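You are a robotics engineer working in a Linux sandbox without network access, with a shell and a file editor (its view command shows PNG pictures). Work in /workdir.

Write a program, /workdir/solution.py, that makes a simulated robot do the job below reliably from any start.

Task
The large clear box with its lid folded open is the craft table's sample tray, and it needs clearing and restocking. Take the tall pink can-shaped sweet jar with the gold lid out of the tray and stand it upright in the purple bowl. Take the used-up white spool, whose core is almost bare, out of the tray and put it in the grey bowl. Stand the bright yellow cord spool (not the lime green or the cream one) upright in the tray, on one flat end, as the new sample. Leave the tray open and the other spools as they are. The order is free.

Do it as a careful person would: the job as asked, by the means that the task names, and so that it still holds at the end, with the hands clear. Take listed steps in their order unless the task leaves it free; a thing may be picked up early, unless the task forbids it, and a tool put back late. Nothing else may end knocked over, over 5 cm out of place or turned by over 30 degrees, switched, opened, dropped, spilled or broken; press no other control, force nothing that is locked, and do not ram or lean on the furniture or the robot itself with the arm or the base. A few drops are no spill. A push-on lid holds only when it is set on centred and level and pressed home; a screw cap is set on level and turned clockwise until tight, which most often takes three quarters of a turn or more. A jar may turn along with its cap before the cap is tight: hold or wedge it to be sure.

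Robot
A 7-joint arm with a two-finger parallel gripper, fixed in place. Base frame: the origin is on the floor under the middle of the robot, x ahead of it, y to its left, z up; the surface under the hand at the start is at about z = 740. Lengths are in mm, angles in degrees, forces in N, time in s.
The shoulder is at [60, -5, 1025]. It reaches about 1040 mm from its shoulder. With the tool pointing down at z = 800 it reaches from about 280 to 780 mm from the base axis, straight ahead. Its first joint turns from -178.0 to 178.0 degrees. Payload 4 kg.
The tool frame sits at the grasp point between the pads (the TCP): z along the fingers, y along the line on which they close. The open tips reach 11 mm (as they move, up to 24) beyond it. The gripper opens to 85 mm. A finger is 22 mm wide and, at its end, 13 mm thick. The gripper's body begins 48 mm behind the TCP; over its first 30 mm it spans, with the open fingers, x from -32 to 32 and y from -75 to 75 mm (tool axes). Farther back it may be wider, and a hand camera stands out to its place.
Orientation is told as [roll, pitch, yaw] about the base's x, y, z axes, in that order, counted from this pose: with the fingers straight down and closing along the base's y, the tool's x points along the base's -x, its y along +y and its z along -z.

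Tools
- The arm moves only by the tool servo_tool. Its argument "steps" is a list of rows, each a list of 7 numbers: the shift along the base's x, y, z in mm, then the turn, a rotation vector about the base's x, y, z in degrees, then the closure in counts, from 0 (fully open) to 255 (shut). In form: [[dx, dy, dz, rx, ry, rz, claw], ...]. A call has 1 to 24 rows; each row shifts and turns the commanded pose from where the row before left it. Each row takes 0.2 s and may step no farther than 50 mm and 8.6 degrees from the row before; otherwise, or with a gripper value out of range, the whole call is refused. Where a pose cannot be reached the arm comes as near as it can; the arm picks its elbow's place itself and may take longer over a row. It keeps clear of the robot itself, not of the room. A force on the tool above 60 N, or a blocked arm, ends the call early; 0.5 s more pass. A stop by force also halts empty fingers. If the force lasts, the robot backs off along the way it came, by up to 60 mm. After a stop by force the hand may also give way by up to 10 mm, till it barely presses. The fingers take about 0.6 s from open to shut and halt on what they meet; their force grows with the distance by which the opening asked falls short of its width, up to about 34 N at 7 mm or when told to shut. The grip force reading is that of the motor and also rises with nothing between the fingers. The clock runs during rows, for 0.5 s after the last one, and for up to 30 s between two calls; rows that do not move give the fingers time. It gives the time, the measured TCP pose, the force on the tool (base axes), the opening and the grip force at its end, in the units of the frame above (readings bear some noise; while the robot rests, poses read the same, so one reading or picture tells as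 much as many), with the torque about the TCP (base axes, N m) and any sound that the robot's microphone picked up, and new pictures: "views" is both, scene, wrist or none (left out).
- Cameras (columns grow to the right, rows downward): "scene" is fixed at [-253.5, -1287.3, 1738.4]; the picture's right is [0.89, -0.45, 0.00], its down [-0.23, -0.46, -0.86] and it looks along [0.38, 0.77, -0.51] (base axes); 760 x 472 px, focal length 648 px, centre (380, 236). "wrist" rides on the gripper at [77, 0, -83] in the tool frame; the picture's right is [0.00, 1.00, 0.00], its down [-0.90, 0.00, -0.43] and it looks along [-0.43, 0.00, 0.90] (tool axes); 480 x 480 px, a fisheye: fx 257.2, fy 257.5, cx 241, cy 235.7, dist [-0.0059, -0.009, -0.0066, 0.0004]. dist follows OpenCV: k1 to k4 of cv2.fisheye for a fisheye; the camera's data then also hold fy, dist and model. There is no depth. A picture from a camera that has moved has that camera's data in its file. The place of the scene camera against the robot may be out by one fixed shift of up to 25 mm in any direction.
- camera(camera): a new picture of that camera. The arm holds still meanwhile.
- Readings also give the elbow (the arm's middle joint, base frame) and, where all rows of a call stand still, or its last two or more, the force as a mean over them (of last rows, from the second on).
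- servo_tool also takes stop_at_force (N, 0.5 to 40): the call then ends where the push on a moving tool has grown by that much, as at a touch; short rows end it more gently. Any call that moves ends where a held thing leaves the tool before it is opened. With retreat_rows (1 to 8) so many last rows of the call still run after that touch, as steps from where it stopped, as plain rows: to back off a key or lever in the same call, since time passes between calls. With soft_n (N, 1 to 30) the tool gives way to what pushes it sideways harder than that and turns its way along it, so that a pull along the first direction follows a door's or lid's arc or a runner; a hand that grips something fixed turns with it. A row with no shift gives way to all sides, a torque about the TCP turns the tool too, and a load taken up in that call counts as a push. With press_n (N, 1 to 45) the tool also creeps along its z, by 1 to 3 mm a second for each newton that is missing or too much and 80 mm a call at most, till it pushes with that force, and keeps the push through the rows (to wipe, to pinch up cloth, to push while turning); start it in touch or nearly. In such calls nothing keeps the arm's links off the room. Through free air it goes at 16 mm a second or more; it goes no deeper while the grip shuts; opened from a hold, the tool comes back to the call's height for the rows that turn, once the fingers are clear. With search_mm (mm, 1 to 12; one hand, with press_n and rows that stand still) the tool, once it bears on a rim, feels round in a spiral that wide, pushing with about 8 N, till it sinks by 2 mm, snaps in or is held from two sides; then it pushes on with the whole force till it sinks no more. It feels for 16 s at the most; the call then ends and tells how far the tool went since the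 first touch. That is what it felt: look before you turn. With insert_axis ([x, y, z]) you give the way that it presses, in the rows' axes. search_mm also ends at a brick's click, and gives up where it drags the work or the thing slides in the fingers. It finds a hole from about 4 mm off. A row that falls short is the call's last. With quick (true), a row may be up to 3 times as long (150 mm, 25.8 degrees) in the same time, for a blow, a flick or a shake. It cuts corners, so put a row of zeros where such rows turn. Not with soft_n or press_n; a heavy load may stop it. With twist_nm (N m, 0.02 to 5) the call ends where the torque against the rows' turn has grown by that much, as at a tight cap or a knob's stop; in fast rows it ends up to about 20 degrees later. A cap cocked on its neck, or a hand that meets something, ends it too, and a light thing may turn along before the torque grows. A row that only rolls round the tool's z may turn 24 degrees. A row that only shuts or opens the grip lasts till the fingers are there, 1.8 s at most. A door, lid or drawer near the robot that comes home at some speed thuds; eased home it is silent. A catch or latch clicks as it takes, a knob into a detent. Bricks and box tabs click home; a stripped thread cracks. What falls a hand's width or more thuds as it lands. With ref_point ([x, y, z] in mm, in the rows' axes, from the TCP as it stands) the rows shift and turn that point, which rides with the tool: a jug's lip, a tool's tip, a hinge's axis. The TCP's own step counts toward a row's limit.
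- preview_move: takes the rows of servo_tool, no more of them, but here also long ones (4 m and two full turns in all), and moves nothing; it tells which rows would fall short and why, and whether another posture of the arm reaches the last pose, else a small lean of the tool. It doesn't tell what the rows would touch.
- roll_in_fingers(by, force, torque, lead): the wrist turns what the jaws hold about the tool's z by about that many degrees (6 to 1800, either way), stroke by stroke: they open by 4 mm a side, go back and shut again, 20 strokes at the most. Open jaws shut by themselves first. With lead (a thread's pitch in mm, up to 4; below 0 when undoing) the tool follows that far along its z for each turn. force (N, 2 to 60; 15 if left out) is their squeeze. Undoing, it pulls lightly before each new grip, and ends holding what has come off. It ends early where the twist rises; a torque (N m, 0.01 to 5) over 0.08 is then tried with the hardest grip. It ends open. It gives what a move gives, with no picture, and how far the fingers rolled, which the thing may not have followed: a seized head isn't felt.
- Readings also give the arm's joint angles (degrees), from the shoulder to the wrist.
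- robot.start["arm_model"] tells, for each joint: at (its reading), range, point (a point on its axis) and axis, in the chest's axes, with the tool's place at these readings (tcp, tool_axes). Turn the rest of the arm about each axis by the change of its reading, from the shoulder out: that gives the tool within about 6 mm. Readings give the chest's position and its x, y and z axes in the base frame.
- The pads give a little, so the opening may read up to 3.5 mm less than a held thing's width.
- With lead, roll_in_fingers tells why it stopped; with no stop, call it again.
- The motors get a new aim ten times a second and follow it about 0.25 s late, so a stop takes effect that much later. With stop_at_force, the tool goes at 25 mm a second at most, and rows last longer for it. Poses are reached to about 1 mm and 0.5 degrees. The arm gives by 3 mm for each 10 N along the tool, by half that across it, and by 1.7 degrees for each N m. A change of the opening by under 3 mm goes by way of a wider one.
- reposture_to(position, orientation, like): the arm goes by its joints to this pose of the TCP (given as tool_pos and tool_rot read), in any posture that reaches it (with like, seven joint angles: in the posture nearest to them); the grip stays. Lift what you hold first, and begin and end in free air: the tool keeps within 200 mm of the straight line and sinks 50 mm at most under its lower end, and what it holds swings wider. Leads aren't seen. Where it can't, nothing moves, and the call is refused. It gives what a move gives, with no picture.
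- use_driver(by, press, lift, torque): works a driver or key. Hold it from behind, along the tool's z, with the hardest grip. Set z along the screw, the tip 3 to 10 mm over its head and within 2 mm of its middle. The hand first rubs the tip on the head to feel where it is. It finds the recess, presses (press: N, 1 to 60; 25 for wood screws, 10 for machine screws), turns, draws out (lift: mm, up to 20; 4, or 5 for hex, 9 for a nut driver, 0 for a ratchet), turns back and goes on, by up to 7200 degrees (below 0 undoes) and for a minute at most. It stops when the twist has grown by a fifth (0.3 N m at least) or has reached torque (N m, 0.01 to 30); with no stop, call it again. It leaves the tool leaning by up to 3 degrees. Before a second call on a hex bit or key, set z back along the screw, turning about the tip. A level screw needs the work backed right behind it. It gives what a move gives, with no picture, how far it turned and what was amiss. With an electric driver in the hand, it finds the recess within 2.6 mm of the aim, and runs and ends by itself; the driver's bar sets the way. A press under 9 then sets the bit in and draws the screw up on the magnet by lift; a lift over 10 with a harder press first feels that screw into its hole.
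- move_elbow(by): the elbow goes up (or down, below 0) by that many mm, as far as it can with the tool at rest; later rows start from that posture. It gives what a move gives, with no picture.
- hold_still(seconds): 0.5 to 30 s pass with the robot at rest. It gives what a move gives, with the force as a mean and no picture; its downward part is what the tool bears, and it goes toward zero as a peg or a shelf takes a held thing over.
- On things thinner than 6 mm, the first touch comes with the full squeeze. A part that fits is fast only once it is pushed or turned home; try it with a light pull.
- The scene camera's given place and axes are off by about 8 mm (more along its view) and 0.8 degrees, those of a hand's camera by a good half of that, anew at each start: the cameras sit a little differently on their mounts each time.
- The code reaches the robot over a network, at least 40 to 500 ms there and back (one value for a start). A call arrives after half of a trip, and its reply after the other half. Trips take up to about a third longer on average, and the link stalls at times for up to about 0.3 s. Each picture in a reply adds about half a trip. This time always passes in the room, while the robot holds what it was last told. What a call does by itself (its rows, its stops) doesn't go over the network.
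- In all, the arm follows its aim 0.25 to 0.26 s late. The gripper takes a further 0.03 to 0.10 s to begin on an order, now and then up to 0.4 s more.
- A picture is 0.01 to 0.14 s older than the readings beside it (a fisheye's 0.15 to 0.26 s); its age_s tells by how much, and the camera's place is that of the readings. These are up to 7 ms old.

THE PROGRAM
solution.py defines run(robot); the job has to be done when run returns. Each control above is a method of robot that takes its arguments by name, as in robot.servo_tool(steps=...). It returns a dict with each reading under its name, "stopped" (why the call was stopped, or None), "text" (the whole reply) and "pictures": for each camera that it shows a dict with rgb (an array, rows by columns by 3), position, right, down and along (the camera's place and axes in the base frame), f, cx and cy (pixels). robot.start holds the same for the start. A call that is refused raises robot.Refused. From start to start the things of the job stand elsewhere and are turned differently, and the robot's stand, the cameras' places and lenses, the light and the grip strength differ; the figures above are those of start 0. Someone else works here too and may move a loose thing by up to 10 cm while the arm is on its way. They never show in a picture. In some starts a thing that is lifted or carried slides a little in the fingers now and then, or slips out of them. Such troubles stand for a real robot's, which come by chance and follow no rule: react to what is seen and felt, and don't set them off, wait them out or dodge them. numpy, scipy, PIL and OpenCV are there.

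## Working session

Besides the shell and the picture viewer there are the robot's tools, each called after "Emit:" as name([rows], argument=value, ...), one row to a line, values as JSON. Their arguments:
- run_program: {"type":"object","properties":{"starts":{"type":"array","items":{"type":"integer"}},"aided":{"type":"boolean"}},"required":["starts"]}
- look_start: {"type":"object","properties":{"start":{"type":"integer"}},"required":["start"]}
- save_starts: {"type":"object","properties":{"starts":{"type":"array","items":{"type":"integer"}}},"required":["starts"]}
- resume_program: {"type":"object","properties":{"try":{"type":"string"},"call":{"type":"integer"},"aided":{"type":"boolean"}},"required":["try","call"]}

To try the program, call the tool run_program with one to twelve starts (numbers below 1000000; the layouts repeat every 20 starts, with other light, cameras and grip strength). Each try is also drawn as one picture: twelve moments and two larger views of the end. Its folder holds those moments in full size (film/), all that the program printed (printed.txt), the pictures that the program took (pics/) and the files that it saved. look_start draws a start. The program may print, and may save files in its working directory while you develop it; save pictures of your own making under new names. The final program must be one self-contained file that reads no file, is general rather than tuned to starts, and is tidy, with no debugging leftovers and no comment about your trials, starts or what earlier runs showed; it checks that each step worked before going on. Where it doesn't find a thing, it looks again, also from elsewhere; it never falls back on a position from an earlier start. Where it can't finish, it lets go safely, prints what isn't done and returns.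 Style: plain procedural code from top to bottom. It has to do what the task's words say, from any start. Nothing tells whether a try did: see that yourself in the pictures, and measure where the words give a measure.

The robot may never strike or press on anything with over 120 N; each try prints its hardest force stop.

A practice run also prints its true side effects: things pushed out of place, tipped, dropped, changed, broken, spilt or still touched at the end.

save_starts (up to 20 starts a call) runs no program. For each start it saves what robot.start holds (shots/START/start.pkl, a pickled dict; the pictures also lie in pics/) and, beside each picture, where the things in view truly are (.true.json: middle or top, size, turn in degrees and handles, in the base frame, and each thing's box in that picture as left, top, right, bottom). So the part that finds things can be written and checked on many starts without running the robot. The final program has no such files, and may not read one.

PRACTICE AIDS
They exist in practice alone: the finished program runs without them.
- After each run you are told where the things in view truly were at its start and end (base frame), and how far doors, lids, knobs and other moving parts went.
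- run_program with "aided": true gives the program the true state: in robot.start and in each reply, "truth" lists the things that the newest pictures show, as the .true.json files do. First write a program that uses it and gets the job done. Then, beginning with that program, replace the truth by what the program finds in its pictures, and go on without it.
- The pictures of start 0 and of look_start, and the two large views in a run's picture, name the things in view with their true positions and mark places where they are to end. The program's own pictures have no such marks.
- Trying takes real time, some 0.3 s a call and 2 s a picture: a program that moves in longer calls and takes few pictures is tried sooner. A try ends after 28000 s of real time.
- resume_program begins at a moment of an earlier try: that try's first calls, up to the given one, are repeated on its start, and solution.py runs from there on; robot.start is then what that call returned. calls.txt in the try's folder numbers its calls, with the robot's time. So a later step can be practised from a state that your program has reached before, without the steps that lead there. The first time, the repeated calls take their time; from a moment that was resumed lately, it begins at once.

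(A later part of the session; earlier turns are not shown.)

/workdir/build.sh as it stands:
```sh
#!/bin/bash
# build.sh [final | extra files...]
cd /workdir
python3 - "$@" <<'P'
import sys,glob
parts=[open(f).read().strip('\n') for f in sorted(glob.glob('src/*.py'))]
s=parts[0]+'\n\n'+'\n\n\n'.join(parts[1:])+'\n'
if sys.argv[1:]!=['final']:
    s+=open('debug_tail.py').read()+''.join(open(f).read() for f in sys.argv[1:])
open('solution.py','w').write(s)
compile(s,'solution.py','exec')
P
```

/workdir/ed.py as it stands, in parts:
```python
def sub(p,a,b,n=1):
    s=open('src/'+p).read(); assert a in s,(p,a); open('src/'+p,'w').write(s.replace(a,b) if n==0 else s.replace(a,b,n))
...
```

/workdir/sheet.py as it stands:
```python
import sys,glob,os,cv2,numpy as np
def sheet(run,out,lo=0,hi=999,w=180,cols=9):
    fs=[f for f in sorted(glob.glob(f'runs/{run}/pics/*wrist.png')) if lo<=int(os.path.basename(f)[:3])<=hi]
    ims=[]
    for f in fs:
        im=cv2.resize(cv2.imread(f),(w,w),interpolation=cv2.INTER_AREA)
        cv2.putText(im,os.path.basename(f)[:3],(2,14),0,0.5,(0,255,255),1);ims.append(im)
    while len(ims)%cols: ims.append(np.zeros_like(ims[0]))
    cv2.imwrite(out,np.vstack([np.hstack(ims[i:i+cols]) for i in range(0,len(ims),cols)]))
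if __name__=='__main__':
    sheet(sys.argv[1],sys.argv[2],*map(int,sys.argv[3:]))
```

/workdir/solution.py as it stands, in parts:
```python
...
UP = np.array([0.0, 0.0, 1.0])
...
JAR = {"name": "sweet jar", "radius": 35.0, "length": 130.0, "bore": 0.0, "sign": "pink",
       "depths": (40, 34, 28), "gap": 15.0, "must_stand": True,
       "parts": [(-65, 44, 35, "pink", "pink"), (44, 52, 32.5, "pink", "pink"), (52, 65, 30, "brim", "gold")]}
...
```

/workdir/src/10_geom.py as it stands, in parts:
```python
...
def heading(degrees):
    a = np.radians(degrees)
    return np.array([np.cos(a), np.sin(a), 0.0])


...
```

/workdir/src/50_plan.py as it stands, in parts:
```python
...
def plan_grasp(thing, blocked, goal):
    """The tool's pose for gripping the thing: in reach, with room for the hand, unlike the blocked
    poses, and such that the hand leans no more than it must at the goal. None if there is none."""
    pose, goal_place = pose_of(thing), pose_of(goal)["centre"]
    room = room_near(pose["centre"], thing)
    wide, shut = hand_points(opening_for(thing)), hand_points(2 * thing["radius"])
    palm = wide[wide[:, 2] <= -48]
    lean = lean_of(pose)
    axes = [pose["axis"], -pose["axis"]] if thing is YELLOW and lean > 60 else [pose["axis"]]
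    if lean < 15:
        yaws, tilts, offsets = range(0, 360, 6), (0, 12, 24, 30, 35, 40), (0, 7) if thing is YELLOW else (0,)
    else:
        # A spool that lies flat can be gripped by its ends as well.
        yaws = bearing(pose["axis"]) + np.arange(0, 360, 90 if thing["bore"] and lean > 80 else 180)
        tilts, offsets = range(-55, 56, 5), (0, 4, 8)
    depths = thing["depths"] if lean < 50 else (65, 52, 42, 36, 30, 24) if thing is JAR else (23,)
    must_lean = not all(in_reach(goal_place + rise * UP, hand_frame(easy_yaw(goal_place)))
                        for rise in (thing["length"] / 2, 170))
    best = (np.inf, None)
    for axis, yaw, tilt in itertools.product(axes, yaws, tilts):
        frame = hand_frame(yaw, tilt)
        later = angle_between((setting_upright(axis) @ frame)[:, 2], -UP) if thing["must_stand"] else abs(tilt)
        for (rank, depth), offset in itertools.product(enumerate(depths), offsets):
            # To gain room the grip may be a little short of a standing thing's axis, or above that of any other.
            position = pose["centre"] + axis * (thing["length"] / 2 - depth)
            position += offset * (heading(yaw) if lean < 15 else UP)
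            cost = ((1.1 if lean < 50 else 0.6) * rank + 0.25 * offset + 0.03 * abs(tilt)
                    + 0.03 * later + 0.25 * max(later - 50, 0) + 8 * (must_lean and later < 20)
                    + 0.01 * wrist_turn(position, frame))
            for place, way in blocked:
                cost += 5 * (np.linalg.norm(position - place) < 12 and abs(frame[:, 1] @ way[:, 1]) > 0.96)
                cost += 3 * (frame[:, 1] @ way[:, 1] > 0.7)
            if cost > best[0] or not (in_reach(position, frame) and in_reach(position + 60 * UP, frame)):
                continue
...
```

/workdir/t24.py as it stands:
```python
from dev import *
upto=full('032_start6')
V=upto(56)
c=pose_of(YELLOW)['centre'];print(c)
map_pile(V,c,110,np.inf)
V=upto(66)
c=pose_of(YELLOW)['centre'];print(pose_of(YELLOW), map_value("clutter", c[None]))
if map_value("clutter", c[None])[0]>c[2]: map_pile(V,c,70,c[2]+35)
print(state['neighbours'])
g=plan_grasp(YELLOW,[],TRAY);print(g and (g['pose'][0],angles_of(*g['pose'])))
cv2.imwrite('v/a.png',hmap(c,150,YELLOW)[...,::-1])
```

```bash
cd /workdir && python3 - <<'P'
from ed import *
sub('50_plan.py','''    if lean < 15:
        yaws, tilts''','''    standing = lean < (8 if thing is JAR else 15)
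    if standing:
        yaws, tilts''')
sub('50_plan.py','(heading(yaw) if lean < 15 else UP)','(heading(yaw) if standing else UP)')
P
python3 t24.py | tail -1; ./build.sh final && awk 'length>120' solution.py; wc -l solution.py; grep -n "print\|open(\|_say\|truth" solution.py; cat src/10_geom.py src/20_calib.py src/25_layers.py
```

```text
(array([827.29179145, 109.04363153, 791.65811854]), array([  0.,  24., 204.]))
1467 solution.py
1467:    print("Not done: " + "; ".join(left.values()) + "." if left else "Done: the tray is cleared and restocked.")
# ---------------------------------------------------------------- geometry

def unit(v):
    v = np.asarray(v, float)
    return v / (np.linalg.norm(v, axis=-1, keepdims=True) + 1e-12)


def level_distance(a, b):
    return np.sqrt((a[..., 0] - b[..., 0]) ** 2 + (a[..., 1] - b[..., 1]) ** 2)


def heading(degrees):
    a = np.radians(degrees)
    return np.array([np.cos(a), np.sin(a), 0.0])


def bearing(v):
    return np.degrees(np.arctan2(v[1], v[0]))


def wrap(degrees):
    return (degrees + 180.0) % 360.0 - 180.0


def angle_between(a, b):
    return np.degrees(np.arccos(np.clip(unit(a) @ unit(b), -1, 1)))


def turn(axis, degrees):
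    return Rotation.from_rotvec(unit(axis) * degrees, degrees=True).as_matrix()


def hand_frame(yaw, tilt=0.0):
    """Tool axes as columns. A positive tilt points the fingers toward the camera's side."""
    return turn(UP, yaw) @ turn([0, 1, 0], tilt) @ FINGERS_DOWN


def across(axis):
    """Two unit vectors square to each axis given."""
    helper = np.where(np.abs(axis[..., 2:]) < 0.7, UP, [1.0, 0.0, 0.0])
    u = unit(np.cross(helper, axis))
    return u, np.cross(axis, u)


def ramp(x, zero, one):
    return np.clip((x - zero) / (one - zero), 0, 1)


# ---------------------------------------------------------------- hand camera

def camera_pose(view, mount):
    """Place and axes (as columns) of the camera, corrected by the mount's six small errors."""
    axes = np.column_stack([view["right"], view["down"], view["along"]])
    fix = Rotation.from_rotvec(mount[3:6], degrees=True).as_matrix()
    return np.asarray(view["position"]) + axes @ mount[:3], axes @ fix


def lens_angle(view, theta):
    k, t = view["dist"], theta * theta
    return theta * (1 + t * (k[0] + t * (k[1] + t * (k[2] + t * k[3]))))


def project(view, points):
    """Pixel columns and rows of base-frame points."""
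    place, axes = camera_pose(view, state["mount"])
    p = (np.asarray(points, np.float32) - place.astype(np.float32)) @ axes.astype(np.float32)
    r = np.hypot(p[..., 0], p[..., 1]) + 1e-6
    scale = lens_angle(view, np.minimum(np.arctan2(r, p[..., 2]), 1.4)) / r
    return view["cx"] + view["f"] * scale * p[..., 0], view["cy"] + view["fy"] * scale * p[..., 1]


def pixel_rays(view, cols, rows):
    """Directions of pixels in the camera's own axes."""
    x, y = (cols - view["cx"]) / view["f"], (rows - view["cy"]) / view["fy"]
    seen = np.hypot(x, y) + 1e-9
    theta = seen.copy()
    for _ in range(8):
        theta += seen - lens_angle(view, theta)
    return np.stack([np.sin(theta) * x / seen, np.sin(theta) * y / seen, np.cos(theta)], -1)


def rays_to_level(view, rays, z, mount):
    place, axes = camera_pose(view, mount)
    d = rays @ axes.T
    return place + d * ((z - place[2]) / np.minimum(d[..., 2], -1e-3))[..., None]


def sample(image, cols, rows):
    shape = cols.shape
    cols, rows = (np.asarray(a, np.float32).reshape(-1, shape[-1]) for a in (cols, rows))
    return cv2.remap(image, cols, rows, cv2.INTER_LINEAR).reshape(shape + image.shape[2:])


def level_grid(middle, half, step, z):
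    """Points of a level square; the first index runs along x, the second along y."""
    ticks = np.arange(-half, half + step / 2, step)
    x, y = np.meshgrid(middle[0] + ticks, middle[1] + ticks, indexing="ij")
    return np.stack([x, y, np.full_like(x, z)], -1)


def from_above(view, layer, grid):
    return sample(view[layer], *project(view, grid))


def mosaic(views, layer, grid):
    """A layer seen from above, as the mean of the pictures, and where any of them shows it."""
    seen = [from_above(view, "seen", grid) for view in views]
    total = sum(from_above(view, layer, grid) * s for view, s in zip(views, seen))
    return total / (sum(seen) + 0.05), np.minimum(sum(seen), 1)
# ---------------------------------------------------------------- calibration

def hand_mask(view):
    """True where the picture shows the gripper or lies outside the lens."""
    rgb = cv2.GaussianBlur(view["rgb"], (0, 0), 1.0).astype(np.float32)
    rows, cols = np.indices(rgb.shape[:2])
    dark = (rgb.max(-1) < 85) & (rgb.max(-1) - rgb.min(-1) < 30) & (rows > view["cy"] + 10)
    dark |= np.hypot(cols - view["cx"], rows - view["cy"]) > 1.04 * view["f"]
    dark = cv2.morphologyEx(dark.astype(np.uint8), cv2.MORPH_OPEN, np.ones((5, 5), np.uint8))
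    _, labels = cv2.connectedComponents(dark)
    hand = np.isin(labels, labels[-1][labels[-1] > 0]).astype(np.uint8)
    hand = cv2.morphologyEx(hand, cv2.MORPH_CLOSE, disc(7))
    return cv2.dilate(hand, disc(3)) > 0


def disc(radius):
    return cv2.getStructuringElement(cv2.MORPH_ELLIPSE, (2 * radius + 1, 2 * radius + 1))


def table_matches(views, middle, reach):
    """Pairs of camera rays that show the same mark on the table in two pictures."""
    step, half = 1.25, 14
    grid = level_grid(middle, 450, step, state["table"])
    flat, usable = [], []
    for view in views:
        grey = from_above(view, "rgb", grid).astype(np.float32).mean(-1)
        flat.append(cv2.GaussianBlur(grey, (0, 0), 1.0))
        steep = unit(view["position"] - grid)[..., 2] > 0.62
        usable.append(cv2.erode((steep & (from_above(view, "seen", grid) > 0.99)).astype(np.uint8),
                                disc(half + 4)))
    pairs, edge = [], half + reach + 1
    for i, j in itertools.combinations(range(len(views)), 2):
        both = np.zeros_like(usable[i])
        both[edge:-edge, edge:-edge] = (usable[i] & usable[j])[edge:-edge, edge:-edge]
        corners = cv2.goodFeaturesToTrack(flat[i], 220, 0.002, 14, mask=both, blockSize=9)
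        here, there = [], []
        for c, r in ([] if corners is None else corners[:, 0].astype(int)):
            patch = flat[i][r - half:r + half + 1, c - half:c + half + 1]
            window = flat[j][r - edge:r + edge + 1, c - edge:c + edge + 1]
            fit = cv2.matchTemplate(window, patch, cv2.TM_CCOEFF_NORMED)
            a, b = np.unravel_index(fit.argmax(), fit.shape)
            if fit[a, b] < 0.85 or min(a, b) == 0 or max(a, b) == len(fit) - 1:
                continue
            shift = [a + peak_offset(*fit[a - 1:a + 2, b]), b + peak_offset(*fit[a, b - 1:b + 2])]
            here.append(grid[r, c])
            there.append(grid[r, c] + np.append(np.array(shift) - reach - 1, 0) * step)
        if len(here) >= 5:
            pairs.append([(view, pixel_rays(view, *project(view, np.array(points))))
                          for view, points in ((views[i], here), (views[j], there))])
    return pairs


def peak_offset(before, at, after):
    return 0.5 * (before - after) / min(before - 2 * at + after, -1e-6)


def calibrate(views, middle):
    """Finds the camera's true seat on the hand and the table's height from marks on the table.
    Returns how many marks agree."""
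    table_guess, agree = state["table"], 0
    for reach, scales in ((22, (4.0, 1.5)), (5, (0.6, 0.4))):
        pairs = table_matches(views, middle, reach)
        if not pairs:
            return 0

        def misses(x):
            return np.concatenate([(rays_to_level(*a, x[6], x) - rays_to_level(*b, x[6], x))[:, :2]
                                   for a, b in pairs])

        def residuals(x):
            return np.concatenate([misses(x).ravel(), x[:3] / 15, x[3:6] / 1.5, [(x[6] - table_guess) / 15]])

        x = np.append(state["mount"], state["table"])
        for scale in scales:
            x = least_squares(residuals, x, loss="cauchy", f_scale=scale).x
        state["mount"], state["table"] = x[:6], x[6]
        agree = int((np.linalg.norm(misses(x), axis=1) < 1.0).sum())
    return agree
# ---------------------------------------------------------------- colours

def band(x, a, b, c, d):
    return np.minimum(ramp(x, a, b), ramp(x, d, c))


def read_view(picture):
    """Adds to a picture the colour layers (0 to 1) that the search works on."""
    view = dict(picture)
    rgb = cv2.GaussianBlur(view["rgb"].astype(np.float32) / 255, (0, 0), 0.7)
    hue, sat, value = cv2.split(cv2.cvtColor(rgb, cv2.COLOR_RGB2HSV))
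    red = rgb[..., 0]
    coolness = rgb[..., 2] / (red + 1e-3)
    brightest = cv2.GaussianBlur(cv2.dilate(rgb.min(-1), disc(22)), (0, 0), 5)
    brightness = red / (brightest + 1e-3)
    lit = ramp(value, 0.15, 0.27)
    view["seen"] = (~hand_mask(view)).astype(np.float32)
    view["blue"] = band(hue, 190, 200, 225, 235) * ramp(sat, 0.4, 0.55) * lit
    view["pink"] = band(hue, 0, 6, 19, 25) * band(sat, 0.27, 0.38, 0.58, 0.68) * ramp(value, 0.35, 0.5)
    yellow = band(hue, 41, 46, 58, 63) * ramp(sat, 0.42, 0.55) * ramp(value, 0.25, 0.4)
    view["yellow"] = cv2.dilate(yellow, disc(4)) * band(hue, 34, 40, 64, 72) * ramp(sat, 0.12, 0.25)
    view["purple"] = band(hue, 243, 258, 290, 305) * ramp(sat, 0.2, 0.3) * lit
    view["pale"] = ramp(sat, 0.48, 0.28) * lit * (1 - view["pink"])
    view["grey"] = ramp(sat, 0.4, 0.2) * lit * ramp(value, 0.97, 0.87) * ramp(coolness, 0.78, 0.88)
    view["white"] = ramp(sat, 0.42, 0.2) * ramp(brightness, 0.62, 0.88) * ramp(red, 0.45, 0.6)
    view["paper"] = view["white"] * ramp(coolness, 0.84, 0.9)
    # In an overexposed picture the inside of a spool looks almost as bright as its end.
    overexposed = ramp(brightest, 0.85, 0.97)
    view["bore"] = 1 - view["white"] * ramp(brightness - 0.13 * overexposed, 0.62, 0.88)
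    view["brim"] = (1 - view["pink"]) * (1 - view["blue"] * ramp(sat, 0.55, 0.68)) * (1 - view["purple"])
    gold = band(hue, 26, 36, 62, 80) * band(sat, 0.06, 0.14, 0.55, 0.65) * lit
    glare = ramp(rgb.min(-1), 0.8, 0.9) * ramp(red, 0.95, 0.99)
    view["gold"] = np.maximum(np.maximum(gold, glare), 0.75 * view["brim"])
    view["cover"] = cv2.dilate(np.maximum(view["pink"], gold * ramp(sat, 0.2, 0.3)), disc(2))
    view["line"] = ramp(cv2.morphologyEx(red, cv2.MORPH_TOPHAT, disc(5)), 0.04, 0.4)
    return view
```

Emit:
run_program(starts=[410,411,412,413,414,415,416,417,418,419])

```text
start 410: the program ran to its end; ended at 307 s after 66 calls; force stops 0; side effects: none; picture: runs/033_start410/film.png
truly, at the start (base frame, mm): sealed fruit drop jar middle [320.0, 143.0, 807.0], turned -90.0 degrees; kit bowl middle [387.0, 332.0, 765.0], turned 177.0 degrees; used-up cord spool middle [320.0, 67.0, 765.0], turned -90.0 degrees; slop bowl middle [441.0, -161.0, 770.0], turned 45.0 degrees; cord spool middle [882.0, 215.0, 808.0], turned -90.0 degrees; card box middle [320.0, 110.0, 758.0], turned -90.0 degrees; second jig outer clip lever middle [595.0, 40.0, 829.0], turned to -2.0 degrees (shut -2.0, open 24.0); letter clip middle [612.0, 45.0, 839.0], turned 15.0 degrees; card box lid middle [432.0, 110.0, 783.0], turned to 170.0 degrees (shut 0.0, open 170.0); bracelet jig middle [697.0, 68.0, 784.0], turned 15.0 degrees; second jig sliding post middle [727.0, 77.0, 784.0], slid to 0.0 (shut 0.0, open 140.0); second jig inner clip lever middle [781.0, 91.0, 829.0], turned to -2.0 degrees (shut -2.0, open 24.0); letter clip middle [798.0, 95.0, 839.0], turned 15.0 degrees
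truly, at the end (base frame, mm): sealed fruit drop jar middle [386.0, 330.0, 809.0], turned -90.0 degrees; kit bowl middle [387.0, 332.0, 765.0], turned 177.0 degrees; used-up cord spool middle [442.0, -159.0, 767.0], turned -90.0 degrees; slop bowl middle [441.0, -161.0, 770.0], turned 45.0 degrees; cord spool middle [320.0, 109.0, 765.0], turned -133.0 degrees; card box middle [320.0, 110.0, 758.0], turned -90.0 degrees; workshop card middle [600.0, -210.0, 740.0], turned -85.0 degrees; workshop card middle [585.0, -350.0, 740.0], turned -97.0 degrees; second jig outer clip lever middle [595.0, 40.0, 829.0], turned to -2.0 degrees (shut -2.0, open 24.0); spare clip lever middle [591.0, -478.0, 752.0], turned to -35.0 degrees (shut -35.0, open 24.0); letter clip middle [612.0, 45.0, 839.0], turned 15.0 degrees; letter clip middle [597.0, -489.0, 762.0], turned -65.0 degrees; pencil middle [690.0, -360.0, 744.0], turned -82.0 degrees; card box lid middle [432.0, 110.0, 783.0], turned to 170.0 degrees (shut 0.0, open 170.0); rubber stamp middle [730.0, -220.0, 775.0], turned -84.0 degrees; dial middle [560.0, -570.0, 788.0], turned to 0.0 degrees (shut 0.0, open 355.0)
truly, parts that move: second jig outer clip lever turns from -2 (shut) to 24 (open) degrees: -2 at the start, -2 to -2 on the way, -2 at the end; card box lid turns from 0 (shut) to 170 (open) degrees: 170 at the start, 170 to 170 on the way, 170 at the end; second jig sliding post slides from 0 (shut) to 140 (open) mm: 0 at the start, 0 to 0 on the way, 0 at the end; second jig inner clip lever turns from -2 (shut) to 24 (open) degrees: -2 at the start, -2 to -2 on the way, -2 at the end; spare clip lever turns from -35 (shut) to 24 (open) degrees: -35 at the start, -35 to -35 on the way, -35 at the end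; second jig wing nut turns from 0 (shut) to 180 (open) degrees: 0 at the start, 0 to 0 on the way, 0 at the end; first jig outer clip lever turns from -2 (shut) to 24 (open) degrees: -2 at the start, -2 to -2 on the way, -2 at the end; first jig inner clip lever turns from -2 (shut) to 24 (open) degrees: -2 at the start, -2 to -2 on the way, -2 at the end
Done: the tray is cleared and restocked.

start 411: the program ran to its end; ended at 343 s after 73 calls; force stops 0; side effects: none; picture: runs/033_start411/film.png
truly, at the start (base frame, mm): sealed fruit drop jar middle [320.0, 93.0, 807.0], turned -90.0 degrees; kit bowl middle [298.0, 319.0, 765.0], turned 111.0 degrees; used-up cord spool middle [320.0, 17.0, 765.0], turned -90.0 degrees; slop bowl middle [437.0, -402.0, 770.0], turned 133.0 degrees; cord spool middle [882.0, 165.0, 808.0], turned -90.0 degrees; card box middle [320.0, 60.0, 758.0], turned -90.0 degrees; second jig outer clip lever middle [595.0, -10.0, 829.0], turned to -2.0 degrees (shut -2.0, open 24.0); letter clip middle [612.0, -5.0, 839.0], turned 15.0 degrees; workshop card middle [600.0, -260.0, 740.0], turned -85.0 degrees; card box lid middle [432.0, 60.0, 783.0], turned to 170.0 degrees (shut 0.0, open 170.0); workshop card middle [585.0, -400.0, 740.0], turned -97.0 degrees
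truly, at the end (base frame, mm): sealed fruit drop jar middle [296.0, 319.0, 809.0], turned -90.0 degrees; kit bowl middle [298.0, 319.0, 765.0], turned 111.0 degrees; used-up cord spool middle [437.0, -399.0, 767.0], turned -90.0 degrees; slop bowl middle [437.0, -402.0, 770.0], turned 133.0 degrees; cord spool middle [318.0, 58.0, 765.0], turned -147.0 degrees; card box middle [320.0, 60.0, 758.0], turned -90.0 degrees; workshop card middle [585.0, -400.0, 740.0], turned -97.0 degrees; spare clip lever middle [591.0, -528.0, 752.0], turned to -35.0 degrees (shut -35.0, open 24.0); dial middle [560.0, -620.0, 788.0], turned to 0.0 degrees (shut 0.0, open 355.0); letter clip middle [597.0, -539.0, 762.0], turned -65.0 degrees; session timer middle [560.0, -620.0, 757.0], turned -90.0 degrees; workshop card middle [600.0, -260.0, 740.0], turned -85.0 degrees; pencil middle [690.0, -410.0, 744.0], turned -82.0 degrees
truly, parts that move: second jig outer clip lever turns from -2 (shut) to 24 (open) degrees: -2 at the start, -2 to -2 on the way, -2 at the end; card box lid turns from 0 (shut) to 170 (open) degrees: 170 at the start, 170 to 170 on the way, 170 at the end; second jig sliding post slides from 0 (shut) to 140 (open) mm: 0 at the start, 0 to 0 on the way, 0 at the end; second jig inner clip lever turns from -2 (shut) to 24 (open) degrees: -2 at the start, -2 to -2 on the way, -2 at the end; second jig wing nut turns from 0 (shut) to 180 (open) degrees: 0 at the start, 0 to 0 on the way, 0 at the end; first jig outer clip lever turns from -2 (shut) to 24 (open) degrees: -2 at the start, -2 to -2 on the way, -2 at the end; first jig sliding post slides from 0 (shut) to 140 (open) mm: 0 at the start, 0 to 0 on the way, 0 at the end; red pliers arm turns from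 0 (shut) to 10 (open) degrees: -0 at the start, -0 to -0 on the way, -0 at the end
Done: the tray is cleared and restocked.

start 412: the program ran to its end; ended at 311 s after 65 calls; force stops 0; side effects: none; picture: runs/033_start412/film.png
truly, at the start (base frame, mm): sealed fruit drop jar middle [320.0, 93.0, 807.0], turned -90.0 degrees; kit bowl middle [287.0, 261.0, 765.0], turned 72.0 degrees; used-up cord spool middle [320.0, 17.0, 765.0], turned -90.0 degrees; slop bowl middle [266.0, -166.0, 770.0], turned 114.0 degrees; cord spool middle [882.0, 165.0, 808.0], turned -90.0 degrees; card box middle [320.0, 60.0, 758.0], turned -90.0 degrees; first jig outer clip lever middle [641.0, 440.0, 829.0], turned to -2.0 degrees (shut -2.0, open 24.0); letter clip middle [656.0, 430.0, 839.0], turned -34.0 degrees; orange braided sample middle [533.0, 511.0, 742.0]; card box lid middle [432.0, 60.0, 783.0], turned to 170.0 degrees (shut 0.0, open 170.0); red pliers arm middle [557.0, 604.0, 745.0], turned to -0.0 degrees (shut 0.0, open 10.0); bracelet jig middle [728.0, 381.0, 784.0], turned -34.0 degrees; braid bracelet instruction sheet middle [673.0, 254.0, 741.0]; mini pliers middle [564.0, 624.0, 744.0], turned 10.0 degrees; simple bracelet instruction sheet middle [670.0, 201.0, 740.0]; complex bracelet instruction sheet middle [670.0, 198.0, 740.0]
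truly, at the end (base frame, mm): sealed fruit drop jar middle [287.0, 261.0, 809.0], turned -90.0 degrees; kit bowl middle [287.0, 261.0, 765.0], turned 72.0 degrees; used-up cord spool middle [270.0, -165.0, 767.0], turned -90.0 degrees; slop bowl middle [267.0, -166.0, 770.0], turned 114.0 degrees; cord spool middle [320.0, 58.0, 765.0], turned -147.0 degrees; card box middle [320.0, 60.0, 758.0], turned -90.0 degrees; card box lid middle [432.0, 60.0, 783.0], turned to 170.0 degrees (shut 0.0, open 170.0)
truly, parts that move: first jig outer clip lever turns from -2 (shut) to 24 (open) degrees: -2 at the start, -2 to -2 on the way, -2 at the end; card box lid turns from 0 (shut) to 170 (open) degrees: 170 at the start, 170 to 170 on the way, 170 at the end; red pliers arm turns from 0 (shut) to 10 (open) degrees: -0 at the start, -0 to -0 on the way, -0 at the end; second jig outer clip lever turns from -2 (shut) to 24 (open) degrees: -2 at the start, -2 to -2 on the way, -2 at the end; second jig sliding post slides from 0 (shut) to 140 (open) mm: 0 at the start, 0 to 0 on the way, 0 at the end; second jig inner clip lever turns from -2 (shut) to 24 (open) degrees: -2 at the start, -2 to -2 on the way, -2 at the end; second jig wing nut turns from 0 (shut) to 180 (open) degrees: 0 at the start, 0 to 0 on the way, 0 at the end; first jig sliding post slides from 0 (shut) to 140 (open) mm: 0 at the start, 0 to 0 on the way, 0 at the end
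Done: the tray is cleared and restocked.

start 413: the program ran to its end; ended at 307 s after 71 calls; force stops 0; side effects: none; picture: runs/033_start413/film.png
truly, at the start (base frame, mm): sealed fruit drop jar middle [320.0, 43.0, 807.0], turned -90.0 degrees; kit bowl middle [264.0, 248.0, 765.0], turned -12.0 degrees; used-up cord spool middle [320.0, -33.0, 765.0], turned -90.0 degrees; slop bowl middle [431.0, -415.0, 770.0], turned -12.0 degrees; cord spool middle [882.0, 115.0, 808.0], turned -90.0 degrees; card box middle [320.0, 10.0, 758.0], turned -90.0 degrees; second jig outer clip lever middle [595.0, -60.0, 829.0], turned to -2.0 degrees (shut -2.0, open 24.0); letter clip middle [612.0, -55.0, 839.0], turned 15.0 degrees; card box lid middle [431.0, 10.0, 783.0], turned to 170.0 degrees (shut 0.0, open 170.0); bracelet jig middle [696.0, -32.0, 784.0], turned 15.0 degrees; workshop card middle [600.0, -310.0, 740.0], turned -85.0 degrees; second jig sliding post middle [727.0, -23.0, 784.0], slid to 0.0 (shut 0.0, open 140.0); second jig inner clip lever middle [781.0, -9.0, 829.0], turned to -2.0 degrees (shut -2.0, open 24.0)
truly, at the end (base frame, mm): sealed fruit drop jar middle [264.0, 249.0, 809.0], turned -87.0 degrees; kit bowl middle [264.0, 248.0, 765.0], turned -12.0 degrees; used-up cord spool middle [431.0, -415.0, 767.0], turned -90.0 degrees; slop bowl middle [431.0, -415.0, 770.0], turned -12.0 degrees; cord spool middle [319.0, 44.0, 765.0], turned -156.0 degrees; card box middle [320.0, 10.0, 758.0], turned -90.0 degrees; workshop card middle [585.0, -450.0, 740.0], turned -97.0 degrees; workshop card middle [600.0, -310.0, 740.0], turned -85.0 degrees; spare clip lever middle [591.0, -578.0, 752.0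], turned to -35.0 degrees (shut -35.0, open 24.0); letter clip middle [597.0, -589.0, 762.0], turned -65.0 degrees; dial middle [560.0, -670.0, 788.0], turned to 0.0 degrees (shut 0.0, open 355.0); session timer middle [560.0, -670.0, 757.0], turned -90.0 degrees; pencil middle [690.0, -460.0, 744.0], turned -82.0 degrees
truly, parts that move: second jig outer clip lever turns from -2 (shut) to 24 (open) degrees: -2 at the start, -2 to -2 on the way, -2 at the end; card box lid turns from 0 (shut) to 170 (open) degrees: 170 at the start, 170 to 170 on the way, 170 at the end; second jig sliding post slides from 0 (shut) to 140 (open) mm: 0 at the start, 0 to 0 on the way, 0 at the end; second jig inner clip lever turns from -2 (shut) to 24 (open) degrees: -2 at the start, -2 to -2 on the way, -2 at the end; second jig wing nut turns from 0 (shut) to 180 (open) degrees: 0 at the start, 0 to 0 on the way, 0 at the end; first jig outer clip lever turns from -2 (shut) to 24 (open) degrees: -2 at the start, -2 to -2 on the way, -2 at the end; first jig sliding post slides from 0 (shut) to 140 (open) mm: 0 at the start, 0 to 0 on the way, 0 at the end; first jig inner clip lever turns from -2 (shut) to 24 (open) degrees: -2 at the start, -2 to -2 on the way, -2 at the end
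Done: the tray is cleared and restocked.

start 414: the program ran to its end; ended at 330 s after 72 calls; force stops 0; side effects: none; picture: runs/033_start414/film.png
truly, at the start (base frame, mm): sealed fruit drop jar middle [320.0, 93.0, 807.0], turned -90.0 degrees; kit bowl middle [382.0, 342.0, 765.0], turned 125.0 degrees; used-up cord spool middle [320.0, 17.0, 765.0], turned -90.0 degrees; slop bowl middle [388.0, -185.0, 770.0], turned 152.0 degrees; cord spool middle [882.0, 165.0, 808.0], turned -90.0 degrees; card box middle [320.0, 60.0, 758.0], turned -90.0 degrees; card box lid middle [432.0, 60.0, 783.0], turned to 170.0 degrees (shut 0.0, open 170.0); second jig outer clip lever middle [595.0, -10.0, 829.0], turned to -2.0 degrees (shut -2.0, open 24.0); letter clip middle [612.0, -5.0, 839.0], turned 15.0 degrees; bracelet jig middle [696.0, 18.0, 784.0], turned 15.0 degrees; second jig sliding post middle [727.0, 27.0, 784.0], slid to 0.0 (shut 0.0, open 140.0); second jig inner clip lever middle [781.0, 41.0, 829.0], turned to -2.0 degrees (shut -2.0, open 24.0); complex bracelet instruction sheet middle [670.0, 198.0, 740.0]; simple bracelet instruction sheet middle [670.0, 201.0, 740.0]; second jig wing nut middle [755.0, 34.0, 787.0], turned to 0.0 degrees (shut 0.0, open 180.0); letter clip middle [798.0, 45.0, 839.0], turned 15.0 degrees
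truly, at the end (base frame, mm): sealed fruit drop jar middle [382.0, 342.0, 809.0], turned -90.0 degrees; kit bowl middle [382.0, 342.0, 765.0], turned 125.0 degrees; used-up cord spool middle [388.0, -185.0, 767.0], turned -113.0 degrees; slop bowl middle [388.0, -185.0, 770.0], turned 152.0 degrees; cord spool middle [321.0, 58.0, 765.0], turned -148.0 degrees; card box middle [320.0, 60.0, 758.0], turned -90.0 degrees; workshop card middle [600.0, -260.0, 740.0], turned -85.0 degrees; workshop card middle [585.0, -400.0, 740.0], turned -97.0 degrees; card box lid middle [432.0, 60.0, 783.0], turned to 170.0 degrees (shut 0.0, open 170.0); second jig outer clip lever middle [595.0, -10.0, 829.0], turned to -2.0 degrees (shut -2.0, open 24.0); letter clip middle [612.0, -5.0, 839.0], turned 15.0 degrees; spare clip lever middle [591.0, -528.0, 752.0], turned to -35.0 degrees (shut -35.0, open 24.0); letter clip middle [597.0, -539.0, 762.0], turned -65.0 degrees; pencil middle [690.0, -410.0, 744.0], turned -82.0 degrees; rubber stamp middle [730.0, -270.0, 775.0], turned -84.0 degrees
truly, parts that move: card box lid turns from 0 (shut) to 170 (open) degrees: 170 at the start, 170 to 170 on the way, 170 at the end; second jig outer clip lever turns from -2 (shut) to 24 (open) degrees: -2 at the start, -2 to -2 on the way, -2 at the end; second jig sliding post slides from 0 (shut) to 140 (open) mm: 0 at the start, 0 to 0 on the way, 0 at the end; second jig inner clip lever turns from -2 (shut) to 24 (open) degrees: -2 at the start, -2 to -2 on the way, -2 at the end; second jig wing nut turns from 0 (shut) to 180 (open) degrees: 0 at the start, 0 to 0 on the way, 0 at the end; first jig outer clip lever turns from -2 (shut) to 24 (open) degrees: -2 at the start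, -2 to -2 on the way, -2 at the end; first jig sliding post slides from 0 (shut) to 140 (open) mm: 0 at the start, 0 to 0 on the way, 0 at the end; red pliers arm turns from 0 (shut) to 10 (open) degrees: -0 at the start, -0 to -0 on the way, -0 at the end
Done: the tray is cleared and restocked.

start 415: the program ran to its end; ended at 340 s after 73 calls; force stops 0; side effects: none; picture: runs/033_start415/film.png
truly, at the start (base frame, mm): sealed fruit drop jar middle [320.0, 93.0, 807.0], turned -90.0 degrees; kit bowl middle [397.0, 266.0, 765.0], turned -107.0 degrees; used-up cord spool middle [320.0, 17.0, 765.0], turned -90.0 degrees; slop bowl middle [323.0, -275.0, 770.0], turned 96.0 degrees; cord spool middle [882.0, 165.0, 808.0], turned -90.0 degrees; card box middle [320.0, 60.0, 758.0], turned -90.0 degrees; card box lid middle [432.0, 60.0, 783.0], turned to 170.0 degrees (shut 0.0, open 170.0); second jig outer clip lever middle [595.0, -10.0, 829.0], turned to -2.0 degrees (shut -2.0, open 24.0); letter clip middle [612.0, -5.0, 839.0], turned 15.0 degrees; bracelet jig middle [696.0, 18.0, 784.0], turned 15.0 degrees; complex bracelet instruction sheet middle [670.0, 198.0, 740.0]; simple bracelet instruction sheet middle [670.0, 201.0, 740.0]; braid bracelet instruction sheet middle [673.0, 254.0, 741.0]; second jig sliding post middle [727.0, 27.0, 784.0], slid to 0.0 (shut 0.0, open 140.0); second jig inner clip lever middle [781.0, 41.0, 829.0], turned to -2.0 degrees (shut -2.0, open 24.0); first jig outer clip lever middle [641.0, 440.0, 829.0], turned to -2.0 degrees (shut -2.0, open 24.0)
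truly, at the end (base frame, mm): sealed fruit drop jar middle [398.0, 265.0, 809.0], turned -90.0 degrees; kit bowl middle [397.0, 266.0, 765.0], turned -107.0 degrees; used-up cord spool middle [324.0, -274.0, 767.0], turned -112.0 degrees; slop bowl middle [323.0, -275.0, 770.0], turned 96.0 degrees; cord spool middle [319.0, 62.0, 765.0], turned -139.0 degrees; card box middle [320.0, 60.0, 758.0], turned -90.0 degrees; workshop card middle [585.0, -400.0, 740.0], turned -97.0 degrees; workshop card middle [600.0, -260.0, 740.0], turned -85.0 degrees; spare clip lever middle [591.0, -528.0, 752.0], turned to -35.0 degrees (shut -35.0, open 24.0)
truly, parts that move: card box lid turns from 0 (shut) to 170 (open) degrees: 170 at the start, 170 to 170 on the way, 170 at the end; second jig outer clip lever turns from -2 (shut) to 24 (open) degrees: -2 at the start, -2 to -2 on the way, -2 at the end; second jig sliding post slides from 0 (shut) to 140 (open) mm: 0 at the start, 0 to 0 on the way, 0 at the end; second jig inner clip lever turns from -2 (shut) to 24 (open) degrees: -2 at the start, -2 to -2 on the way, -2 at the end; first jig outer clip lever turns from -2 (shut) to 24 (open) degrees: -2 at the start, -2 to -2 on the way, -2 at the end; second jig wing nut turns from 0 (shut) to 180 (open) degrees: 0 at the start, 0 to 0 on the way, 0 at the end; first jig sliding post slides from 0 (shut) to 140 (open) mm: 0 at the start, 0 to 0 on the way, 0 at the end; red pliers arm turns from 0 (shut) to 10 (open) degrees: -0 at the start, -0 to -0 on the way, -0 at the end
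Done: the tray is cleared and restocked.

start 416: the program ran to its end; ended at 317 s after 66 calls; force stops 0; side effects: none; picture: runs/033_start416/film.png
truly, at the start (base frame, mm): sealed fruit drop jar middle [320.0, 93.0, 807.0], turned -90.0 degrees; kit bowl middle [321.0, 326.0, 765.0], turned 177.0 degrees; used-up cord spool middle [320.0, 17.0, 765.0], turned -90.0 degrees; slop bowl middle [298.0, -195.0, 770.0], turned 45.0 degrees; cord spool middle [882.0, 165.0, 808.0], turned -90.0 degrees; card box middle [320.0, 60.0, 758.0], turned -90.0 degrees; card box lid middle [431.0, 60.0, 783.0], turned to 170.0 degrees (shut 0.0, open 170.0); first jig outer clip lever middle [641.0, 440.0, 829.0], turned to -2.0 degrees (shut -2.0, open 24.0); letter clip middle [655.0, 430.0, 839.0], turned -34.0 degrees; orange braided sample middle [533.0, 511.0, 742.0]; braid bracelet instruction sheet middle [673.0, 254.0, 741.0]; second jig outer clip lever middle [595.0, -10.0, 829.0], turned to -2.0 degrees (shut -2.0, open 24.0); simple bracelet instruction sheet middle [670.0, 201.0, 740.0]; complex bracelet instruction sheet middle [670.0, 198.0, 740.0]; letter clip middle [612.0, -5.0, 839.0], turned 15.0 degrees
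truly, at the end (base frame, mm): sealed fruit drop jar middle [319.0, 326.0, 809.0], turned -90.0 degrees; kit bowl middle [321.0, 326.0, 765.0], turned 177.0 degrees; used-up cord spool middle [299.0, -195.0, 767.0], turned -90.0 degrees; slop bowl middle [298.0, -195.0, 770.0], turned 45.0 degrees; cord spool middle [320.0, 59.0, 765.0], turned -147.0 degrees; card box middle [320.0, 60.0, 758.0], turned -90.0 degrees; card box lid middle [431.0, 60.0, 783.0], turned to 170.0 degrees (shut 0.0, open 170.0); workshop card middle [600.0, -260.0, 740.0], turned -85.0 degrees; workshop card middle [585.0, -400.0, 740.0], turned -97.0 degrees
truly, parts that move: card box lid turns from 0 (shut) to 170 (open) degrees: 170 at the start, 170 to 170 on the way, 170 at the end; first jig outer clip lever turns from -2 (shut) to 24 (open) degrees: -2 at the start, -2 to -2 on the way, -2 at the end; second jig outer clip lever turns from -2 (shut) to 24 (open) degrees: -2 at the start, -2 to -2 on the way, -2 at the end; second jig sliding post slides from 0 (shut) to 140 (open) mm: 0 at the start, 0 to 0 on the way, 0 at the end; second jig inner clip lever turns from -2 (shut) to 24 (open) degrees: -2 at the start, -2 to -2 on the way, -2 at the end; second jig wing nut turns from 0 (shut) to 180 (open) degrees: 0 at the start, 0 to 0 on the way, 0 at the end; first jig sliding post slides from 0 (shut) to 140 (open) mm: 0 at the start, 0 to 0 on the way, 0 at the end; red pliers arm turns from 0 (shut) to 10 (open) degrees: -0 at the start, -0 to -0 on the way, -0 at the end
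Done: the tray is cleared and restocked.

start 417: the program ran to its end; ended at 319 s after 65 calls; force stops 0; side effects: none; picture: runs/033_start417/film.png
truly, at the start (base frame, mm): sealed fruit drop jar middle [320.0, 93.0, 807.0], turned -90.0 degrees; kit bowl middle [267.0, 228.0, 765.0], turned -98.0 degrees; used-up cord spool middle [320.0, 17.0, 765.0], turned -90.0 degrees; slop bowl middle [264.0, -162.0, 770.0], turned -163.0 degrees; cord spool middle [882.0, 165.0, 808.0], turned -90.0 degrees; card box middle [320.0, 60.0, 758.0], turned -90.0 degrees; second jig outer clip lever middle [595.0, -10.0, 829.0], turned to -2.0 degrees (shut -2.0, open 24.0); letter clip middle [612.0, -5.0, 839.0], turned 15.0 degrees; card box lid middle [432.0, 60.0, 783.0], turned to 170.0 degrees (shut 0.0, open 170.0); bracelet jig middle [696.0, 18.0, 784.0], turned 15.0 degrees; second jig sliding post middle [727.0, 27.0, 784.0], slid to 0.0 (shut 0.0, open 140.0); second jig inner clip lever middle [781.0, 41.0, 829.0], turned to -2.0 degrees (shut -2.0, open 24.0); letter clip middle [798.0, 45.0, 839.0], turned 15.0 degrees; complex bracelet instruction sheet middle [670.0, 198.0, 740.0]; simple bracelet instruction sheet middle [670.0, 201.0, 740.0]; braid bracelet instruction sheet middle [673.0, 254.0, 741.0]
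truly, at the end (base frame, mm): sealed fruit drop jar middle [267.0, 227.0, 809.0], turned -90.0 degrees; kit bowl middle [267.0, 228.0, 765.0], turned -98.0 degrees; used-up cord spool middle [265.0, -160.0, 767.0], turned -90.0 degrees; slop bowl middle [264.0, -162.0, 770.0], turned -163.0 degrees; cord spool middle [319.0, 59.0, 765.0], turned -147.0 degrees; card box middle [320.0, 60.0, 758.0], turned -90.0 degrees; card box lid middle [432.0, 60.0, 783.0], turned to 170.0 degrees (shut 0.0, open 170.0)
truly, parts that move: second jig outer clip lever turns from -2 (shut) to 24 (open) degrees: -2 at the start, -2 to -2 on the way, -2 at the end; card box lid turns from 0 (shut) to 170 (open) degrees: 170 at the start, 170 to 170 on the way, 170 at the end; second jig sliding post slides from 0 (shut) to 140 (open) mm: 0 at the start, 0 to 0 on the way, 0 at the end; second jig inner clip lever turns from -2 (shut) to 24 (open) degrees: -2 at the start, -2 to -2 on the way, -2 at the end; second jig wing nut turns from 0 (shut) to 180 (open) degrees: 0 at the start, 0 to 0 on the way, 0 at the end; first jig outer clip lever turns from -2 (shut) to 24 (open) degrees: -2 at the start, -2 to -2 on the way, -2 at the end; first jig sliding post slides from 0 (shut) to 140 (open) mm: 0 at the start, 0 to 0 on the way, 0 at the end; clasp box lid turns from 0 (shut) to 170 (open) degrees: -0 at the start, -0 to -0 on the way, -0 at the end
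Done: the tray is cleared and restocked.

start 418: the program ran to its end; ended at 325 s after 71 calls; force stops 0; side effects: none; picture: runs/033_start418/film.png
truly, at the start (base frame, mm): sealed fruit drop jar middle [320.0, 93.0, 807.0], turned -90.0 degrees; kit bowl middle [346.0, 261.0, 765.0], turned 32.0 degrees; used-up cord spool middle [320.0, 17.0, 765.0], turned -90.0 degrees; slop bowl middle [439.0, -339.0, 770.0], turned 108.0 degrees; cord spool middle [882.0, 165.0, 808.0], turned -90.0 degrees; card box middle [320.0, 60.0, 758.0], turned -90.0 degrees; second jig outer clip lever middle [595.0, -10.0, 829.0], turned to -2.0 degrees (shut -2.0, open 24.0); letter clip middle [612.0, -5.0, 839.0], turned 15.0 degrees; card box lid middle [432.0, 60.0, 783.0], turned to 170.0 degrees (shut 0.0, open 170.0); bracelet jig middle [696.0, 18.0, 784.0], turned 15.0 degrees; second jig sliding post middle [727.0, 27.0, 784.0], slid to 0.0 (shut 0.0, open 140.0); second jig inner clip lever middle [781.0, 41.0, 829.0], turned to -2.0 degrees (shut -2.0, open 24.0); letter clip middle [798.0, 45.0, 839.0], turned 15.0 degrees; workshop card middle [600.0, -260.0, 740.0], turned -85.0 degrees; complex bracelet instruction sheet middle [670.0, 198.0, 740.0]; simple bracelet instruction sheet middle [670.0, 201.0, 740.0]
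truly, at the end (base frame, mm): sealed fruit drop jar middle [345.0, 261.0, 809.0], turned -90.0 degrees; kit bowl middle [346.0, 261.0, 765.0], turned 32.0 degrees; used-up cord spool middle [439.0, -339.0, 767.0], turned -90.0 degrees; slop bowl middle [439.0, -339.0, 770.0], turned 108.0 degrees; cord spool middle [319.0, 61.0, 765.0], turned -144.0 degrees; card box middle [320.0, 60.0, 758.0], turned -90.0 degrees; workshop card middle [585.0, -400.0, 740.0], turned -97.0 degrees; workshop card middle [600.0, -260.0, 740.0], turned -85.0 degrees; spare clip lever middle [591.0, -528.0, 752.0], turned to -35.0 degrees (shut -35.0, open 24.0); letter clip middle [597.0, -539.0, 762.0], turned -65.0 degrees; dial middle [560.0, -620.0, 788.0], turned to 0.0 degrees (shut 0.0, open 355.0); session timer middle [560.0, -620.0, 757.0], turned -90.0 degrees; pencil middle [690.0, -410.0, 744.0], turned -82.0 degrees
truly, parts that move: second jig outer clip lever turns from -2 (shut) to 24 (open) degrees: -2 at the start, -2 to -2 on the way, -2 at the end; card box lid turns from 0 (shut) to 170 (open) degrees: 170 at the start, 170 to 170 on the way, 170 at the end; second jig sliding post slides from 0 (shut) to 140 (open) mm: 0 at the start, 0 to 0 on the way, 0 at the end; second jig inner clip lever turns from -2 (shut) to 24 (open) degrees: -2 at the start, -2 to -2 on the way, -2 at the end; second jig wing nut turns from 0 (shut) to 180 (open) degrees: 0 at the start, 0 to 0 on the way, 0 at the end; first jig outer clip lever turns from -2 (shut) to 24 (open) degrees: -2 at the start, -2 to -2 on the way, -2 at the end; red pliers arm turns from 0 (shut) to 10 (open) degrees: -0 at the start, -0 to -0 on the way, -0 at the end; spare clip lever turns from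 -35 (shut) to 24 (open) degrees: -35 at the start, -35 to -35 on the way, -35 at the end
Done: the tray is cleared and restocked.

start 419: the program ran to its end; ended at 332 s after 73 calls; force stops 0; side effects: none; picture: runs/033_start419/film.png
truly, at the start (base frame, mm): sealed fruit drop jar middle [320.0, 43.0, 807.0], turned -90.0 degrees; kit bowl middle [393.0, 301.0, 765.0], turned 151.0 degrees; used-up cord spool middle [320.0, -33.0, 765.0], turned -90.0 degrees; slop bowl middle [272.0, -416.0, 770.0], turned 15.0 degrees; cord spool middle [882.0, 115.0, 808.0], turned -90.0 degrees; card box middle [320.0, 10.0, 758.0], turned -90.0 degrees; card box lid middle [431.0, 10.0, 783.0], turned to 170.0 degrees (shut 0.0, open 170.0); second jig outer clip lever middle [595.0, -60.0, 829.0], turned to -2.0 degrees (shut -2.0, open 24.0); letter clip middle [612.0, -55.0, 839.0], turned 15.0 degrees; first jig outer clip lever middle [641.0, 390.0, 829.0], turned to -2.0 degrees (shut -2.0, open 24.0); letter clip middle [656.0, 380.0, 839.0], turned -34.0 degrees; complex bracelet instruction sheet middle [670.0, 148.0, 740.0]; simple bracelet instruction sheet middle [670.0, 151.0, 740.0]; braid bracelet instruction sheet middle [673.0, 204.0, 741.0]; bracelet jig middle [696.0, -32.0, 784.0], turned 15.0 degrees; second jig sliding post middle [727.0, -23.0, 784.0], slid to 0.0 (shut 0.0, open 140.0)
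truly, at the end (base frame, mm): sealed fruit drop jar middle [391.0, 301.0, 809.0], turned -90.0 degrees; kit bowl middle [393.0, 301.0, 765.0], turned 151.0 degrees; used-up cord spool middle [272.0, -415.0, 767.0], turned -78.0 degrees; slop bowl middle [272.0, -416.0, 770.0], turned 15.0 degrees; cord spool middle [319.0, 45.0, 765.0], turned -167.0 degrees; card box middle [320.0, 10.0, 758.0], turned -90.0 degrees
truly, parts that move: card box lid turns from 0 (shut) to 170 (open) degrees: 170 at the start, 170 to 170 on the way, 170 at the end; second jig outer clip lever turns from -2 (shut) to 24 (open) degrees: -2 at the start, -2 to -2 on the way, -2 at the end; first jig outer clip lever turns from -2 (shut) to 24 (open) degrees: -2 at the start, -2 to -2 on the way, -2 at the end; second jig sliding post slides from 0 (shut) to 140 (open) mm: 0 at the start, 0 to 0 on the way, 0 at the end; second jig inner clip lever turns from -2 (shut) to 24 (open) degrees: -2 at the start, -2 to -2 on the way, -2 at the end; second jig wing nut turns from 0 (shut) to 180 (open) degrees: 0 at the start, 0 to 0 on the way, 0 at the end; first jig sliding post slides from 0 (shut) to 140 (open) mm: 0 at the start, 0 to 0 on the way, 0 at the end; first jig inner clip lever turns from -2 (shut) to 24 (open) degrees: -2 at the start, -2 to -2 on the way, -2 at the end
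Done: the tray is cleared and restocked.
```

```bash
cd /workdir && cp solution.py keep_final_033.py && cat sheet2.py; for s in 410 411 412 413 414 415 416 417 418 419; do echo $s $(grep -c . runs/033_start$s/calls.txt) $(grep -ci "left the" runs/033_start$s/calls.txt); done; head -12 runs/033_start411/calls.txt | cut -c1-220
```

```text
import sys,glob,os,cv2,numpy as np
from sheet import sheet
out=[]
for r in sys.argv[2:]:
    d=glob.glob(f'runs/*_start{r}')[-1].split('/')[1]
    sheet(d,'/tmp/s.png',8,999,118,14); im=cv2.imread('/tmp/s.png')
    bar=np.full((18,im.shape[1],3),255,np.uint8); cv2.putText(bar,d,(2,14),0,0.5,(0,0,0),1); out+=[bar,im]
cv2.imwrite(sys.argv[1],np.vstack(out))
410 66 0
411 73 0
412 65 0
413 71 0
414 72 0
415 73 0
416 66 0
417 65 0
418 71 0
419 73 0
1 5.8 s reposture_to
2 7.0 s servo_tool
3 10.6 s servo_tool
4 12.9 s servo_tool
5 16.8 s servo_tool
6 50.4 s servo_tool
7 53.7 s servo_tool
8 64.8 s servo_tool
9 69.5 s servo_tool
10 72.0 s servo_tool
11 75.0 s servo_tool
12 78.7 s servo_tool
```

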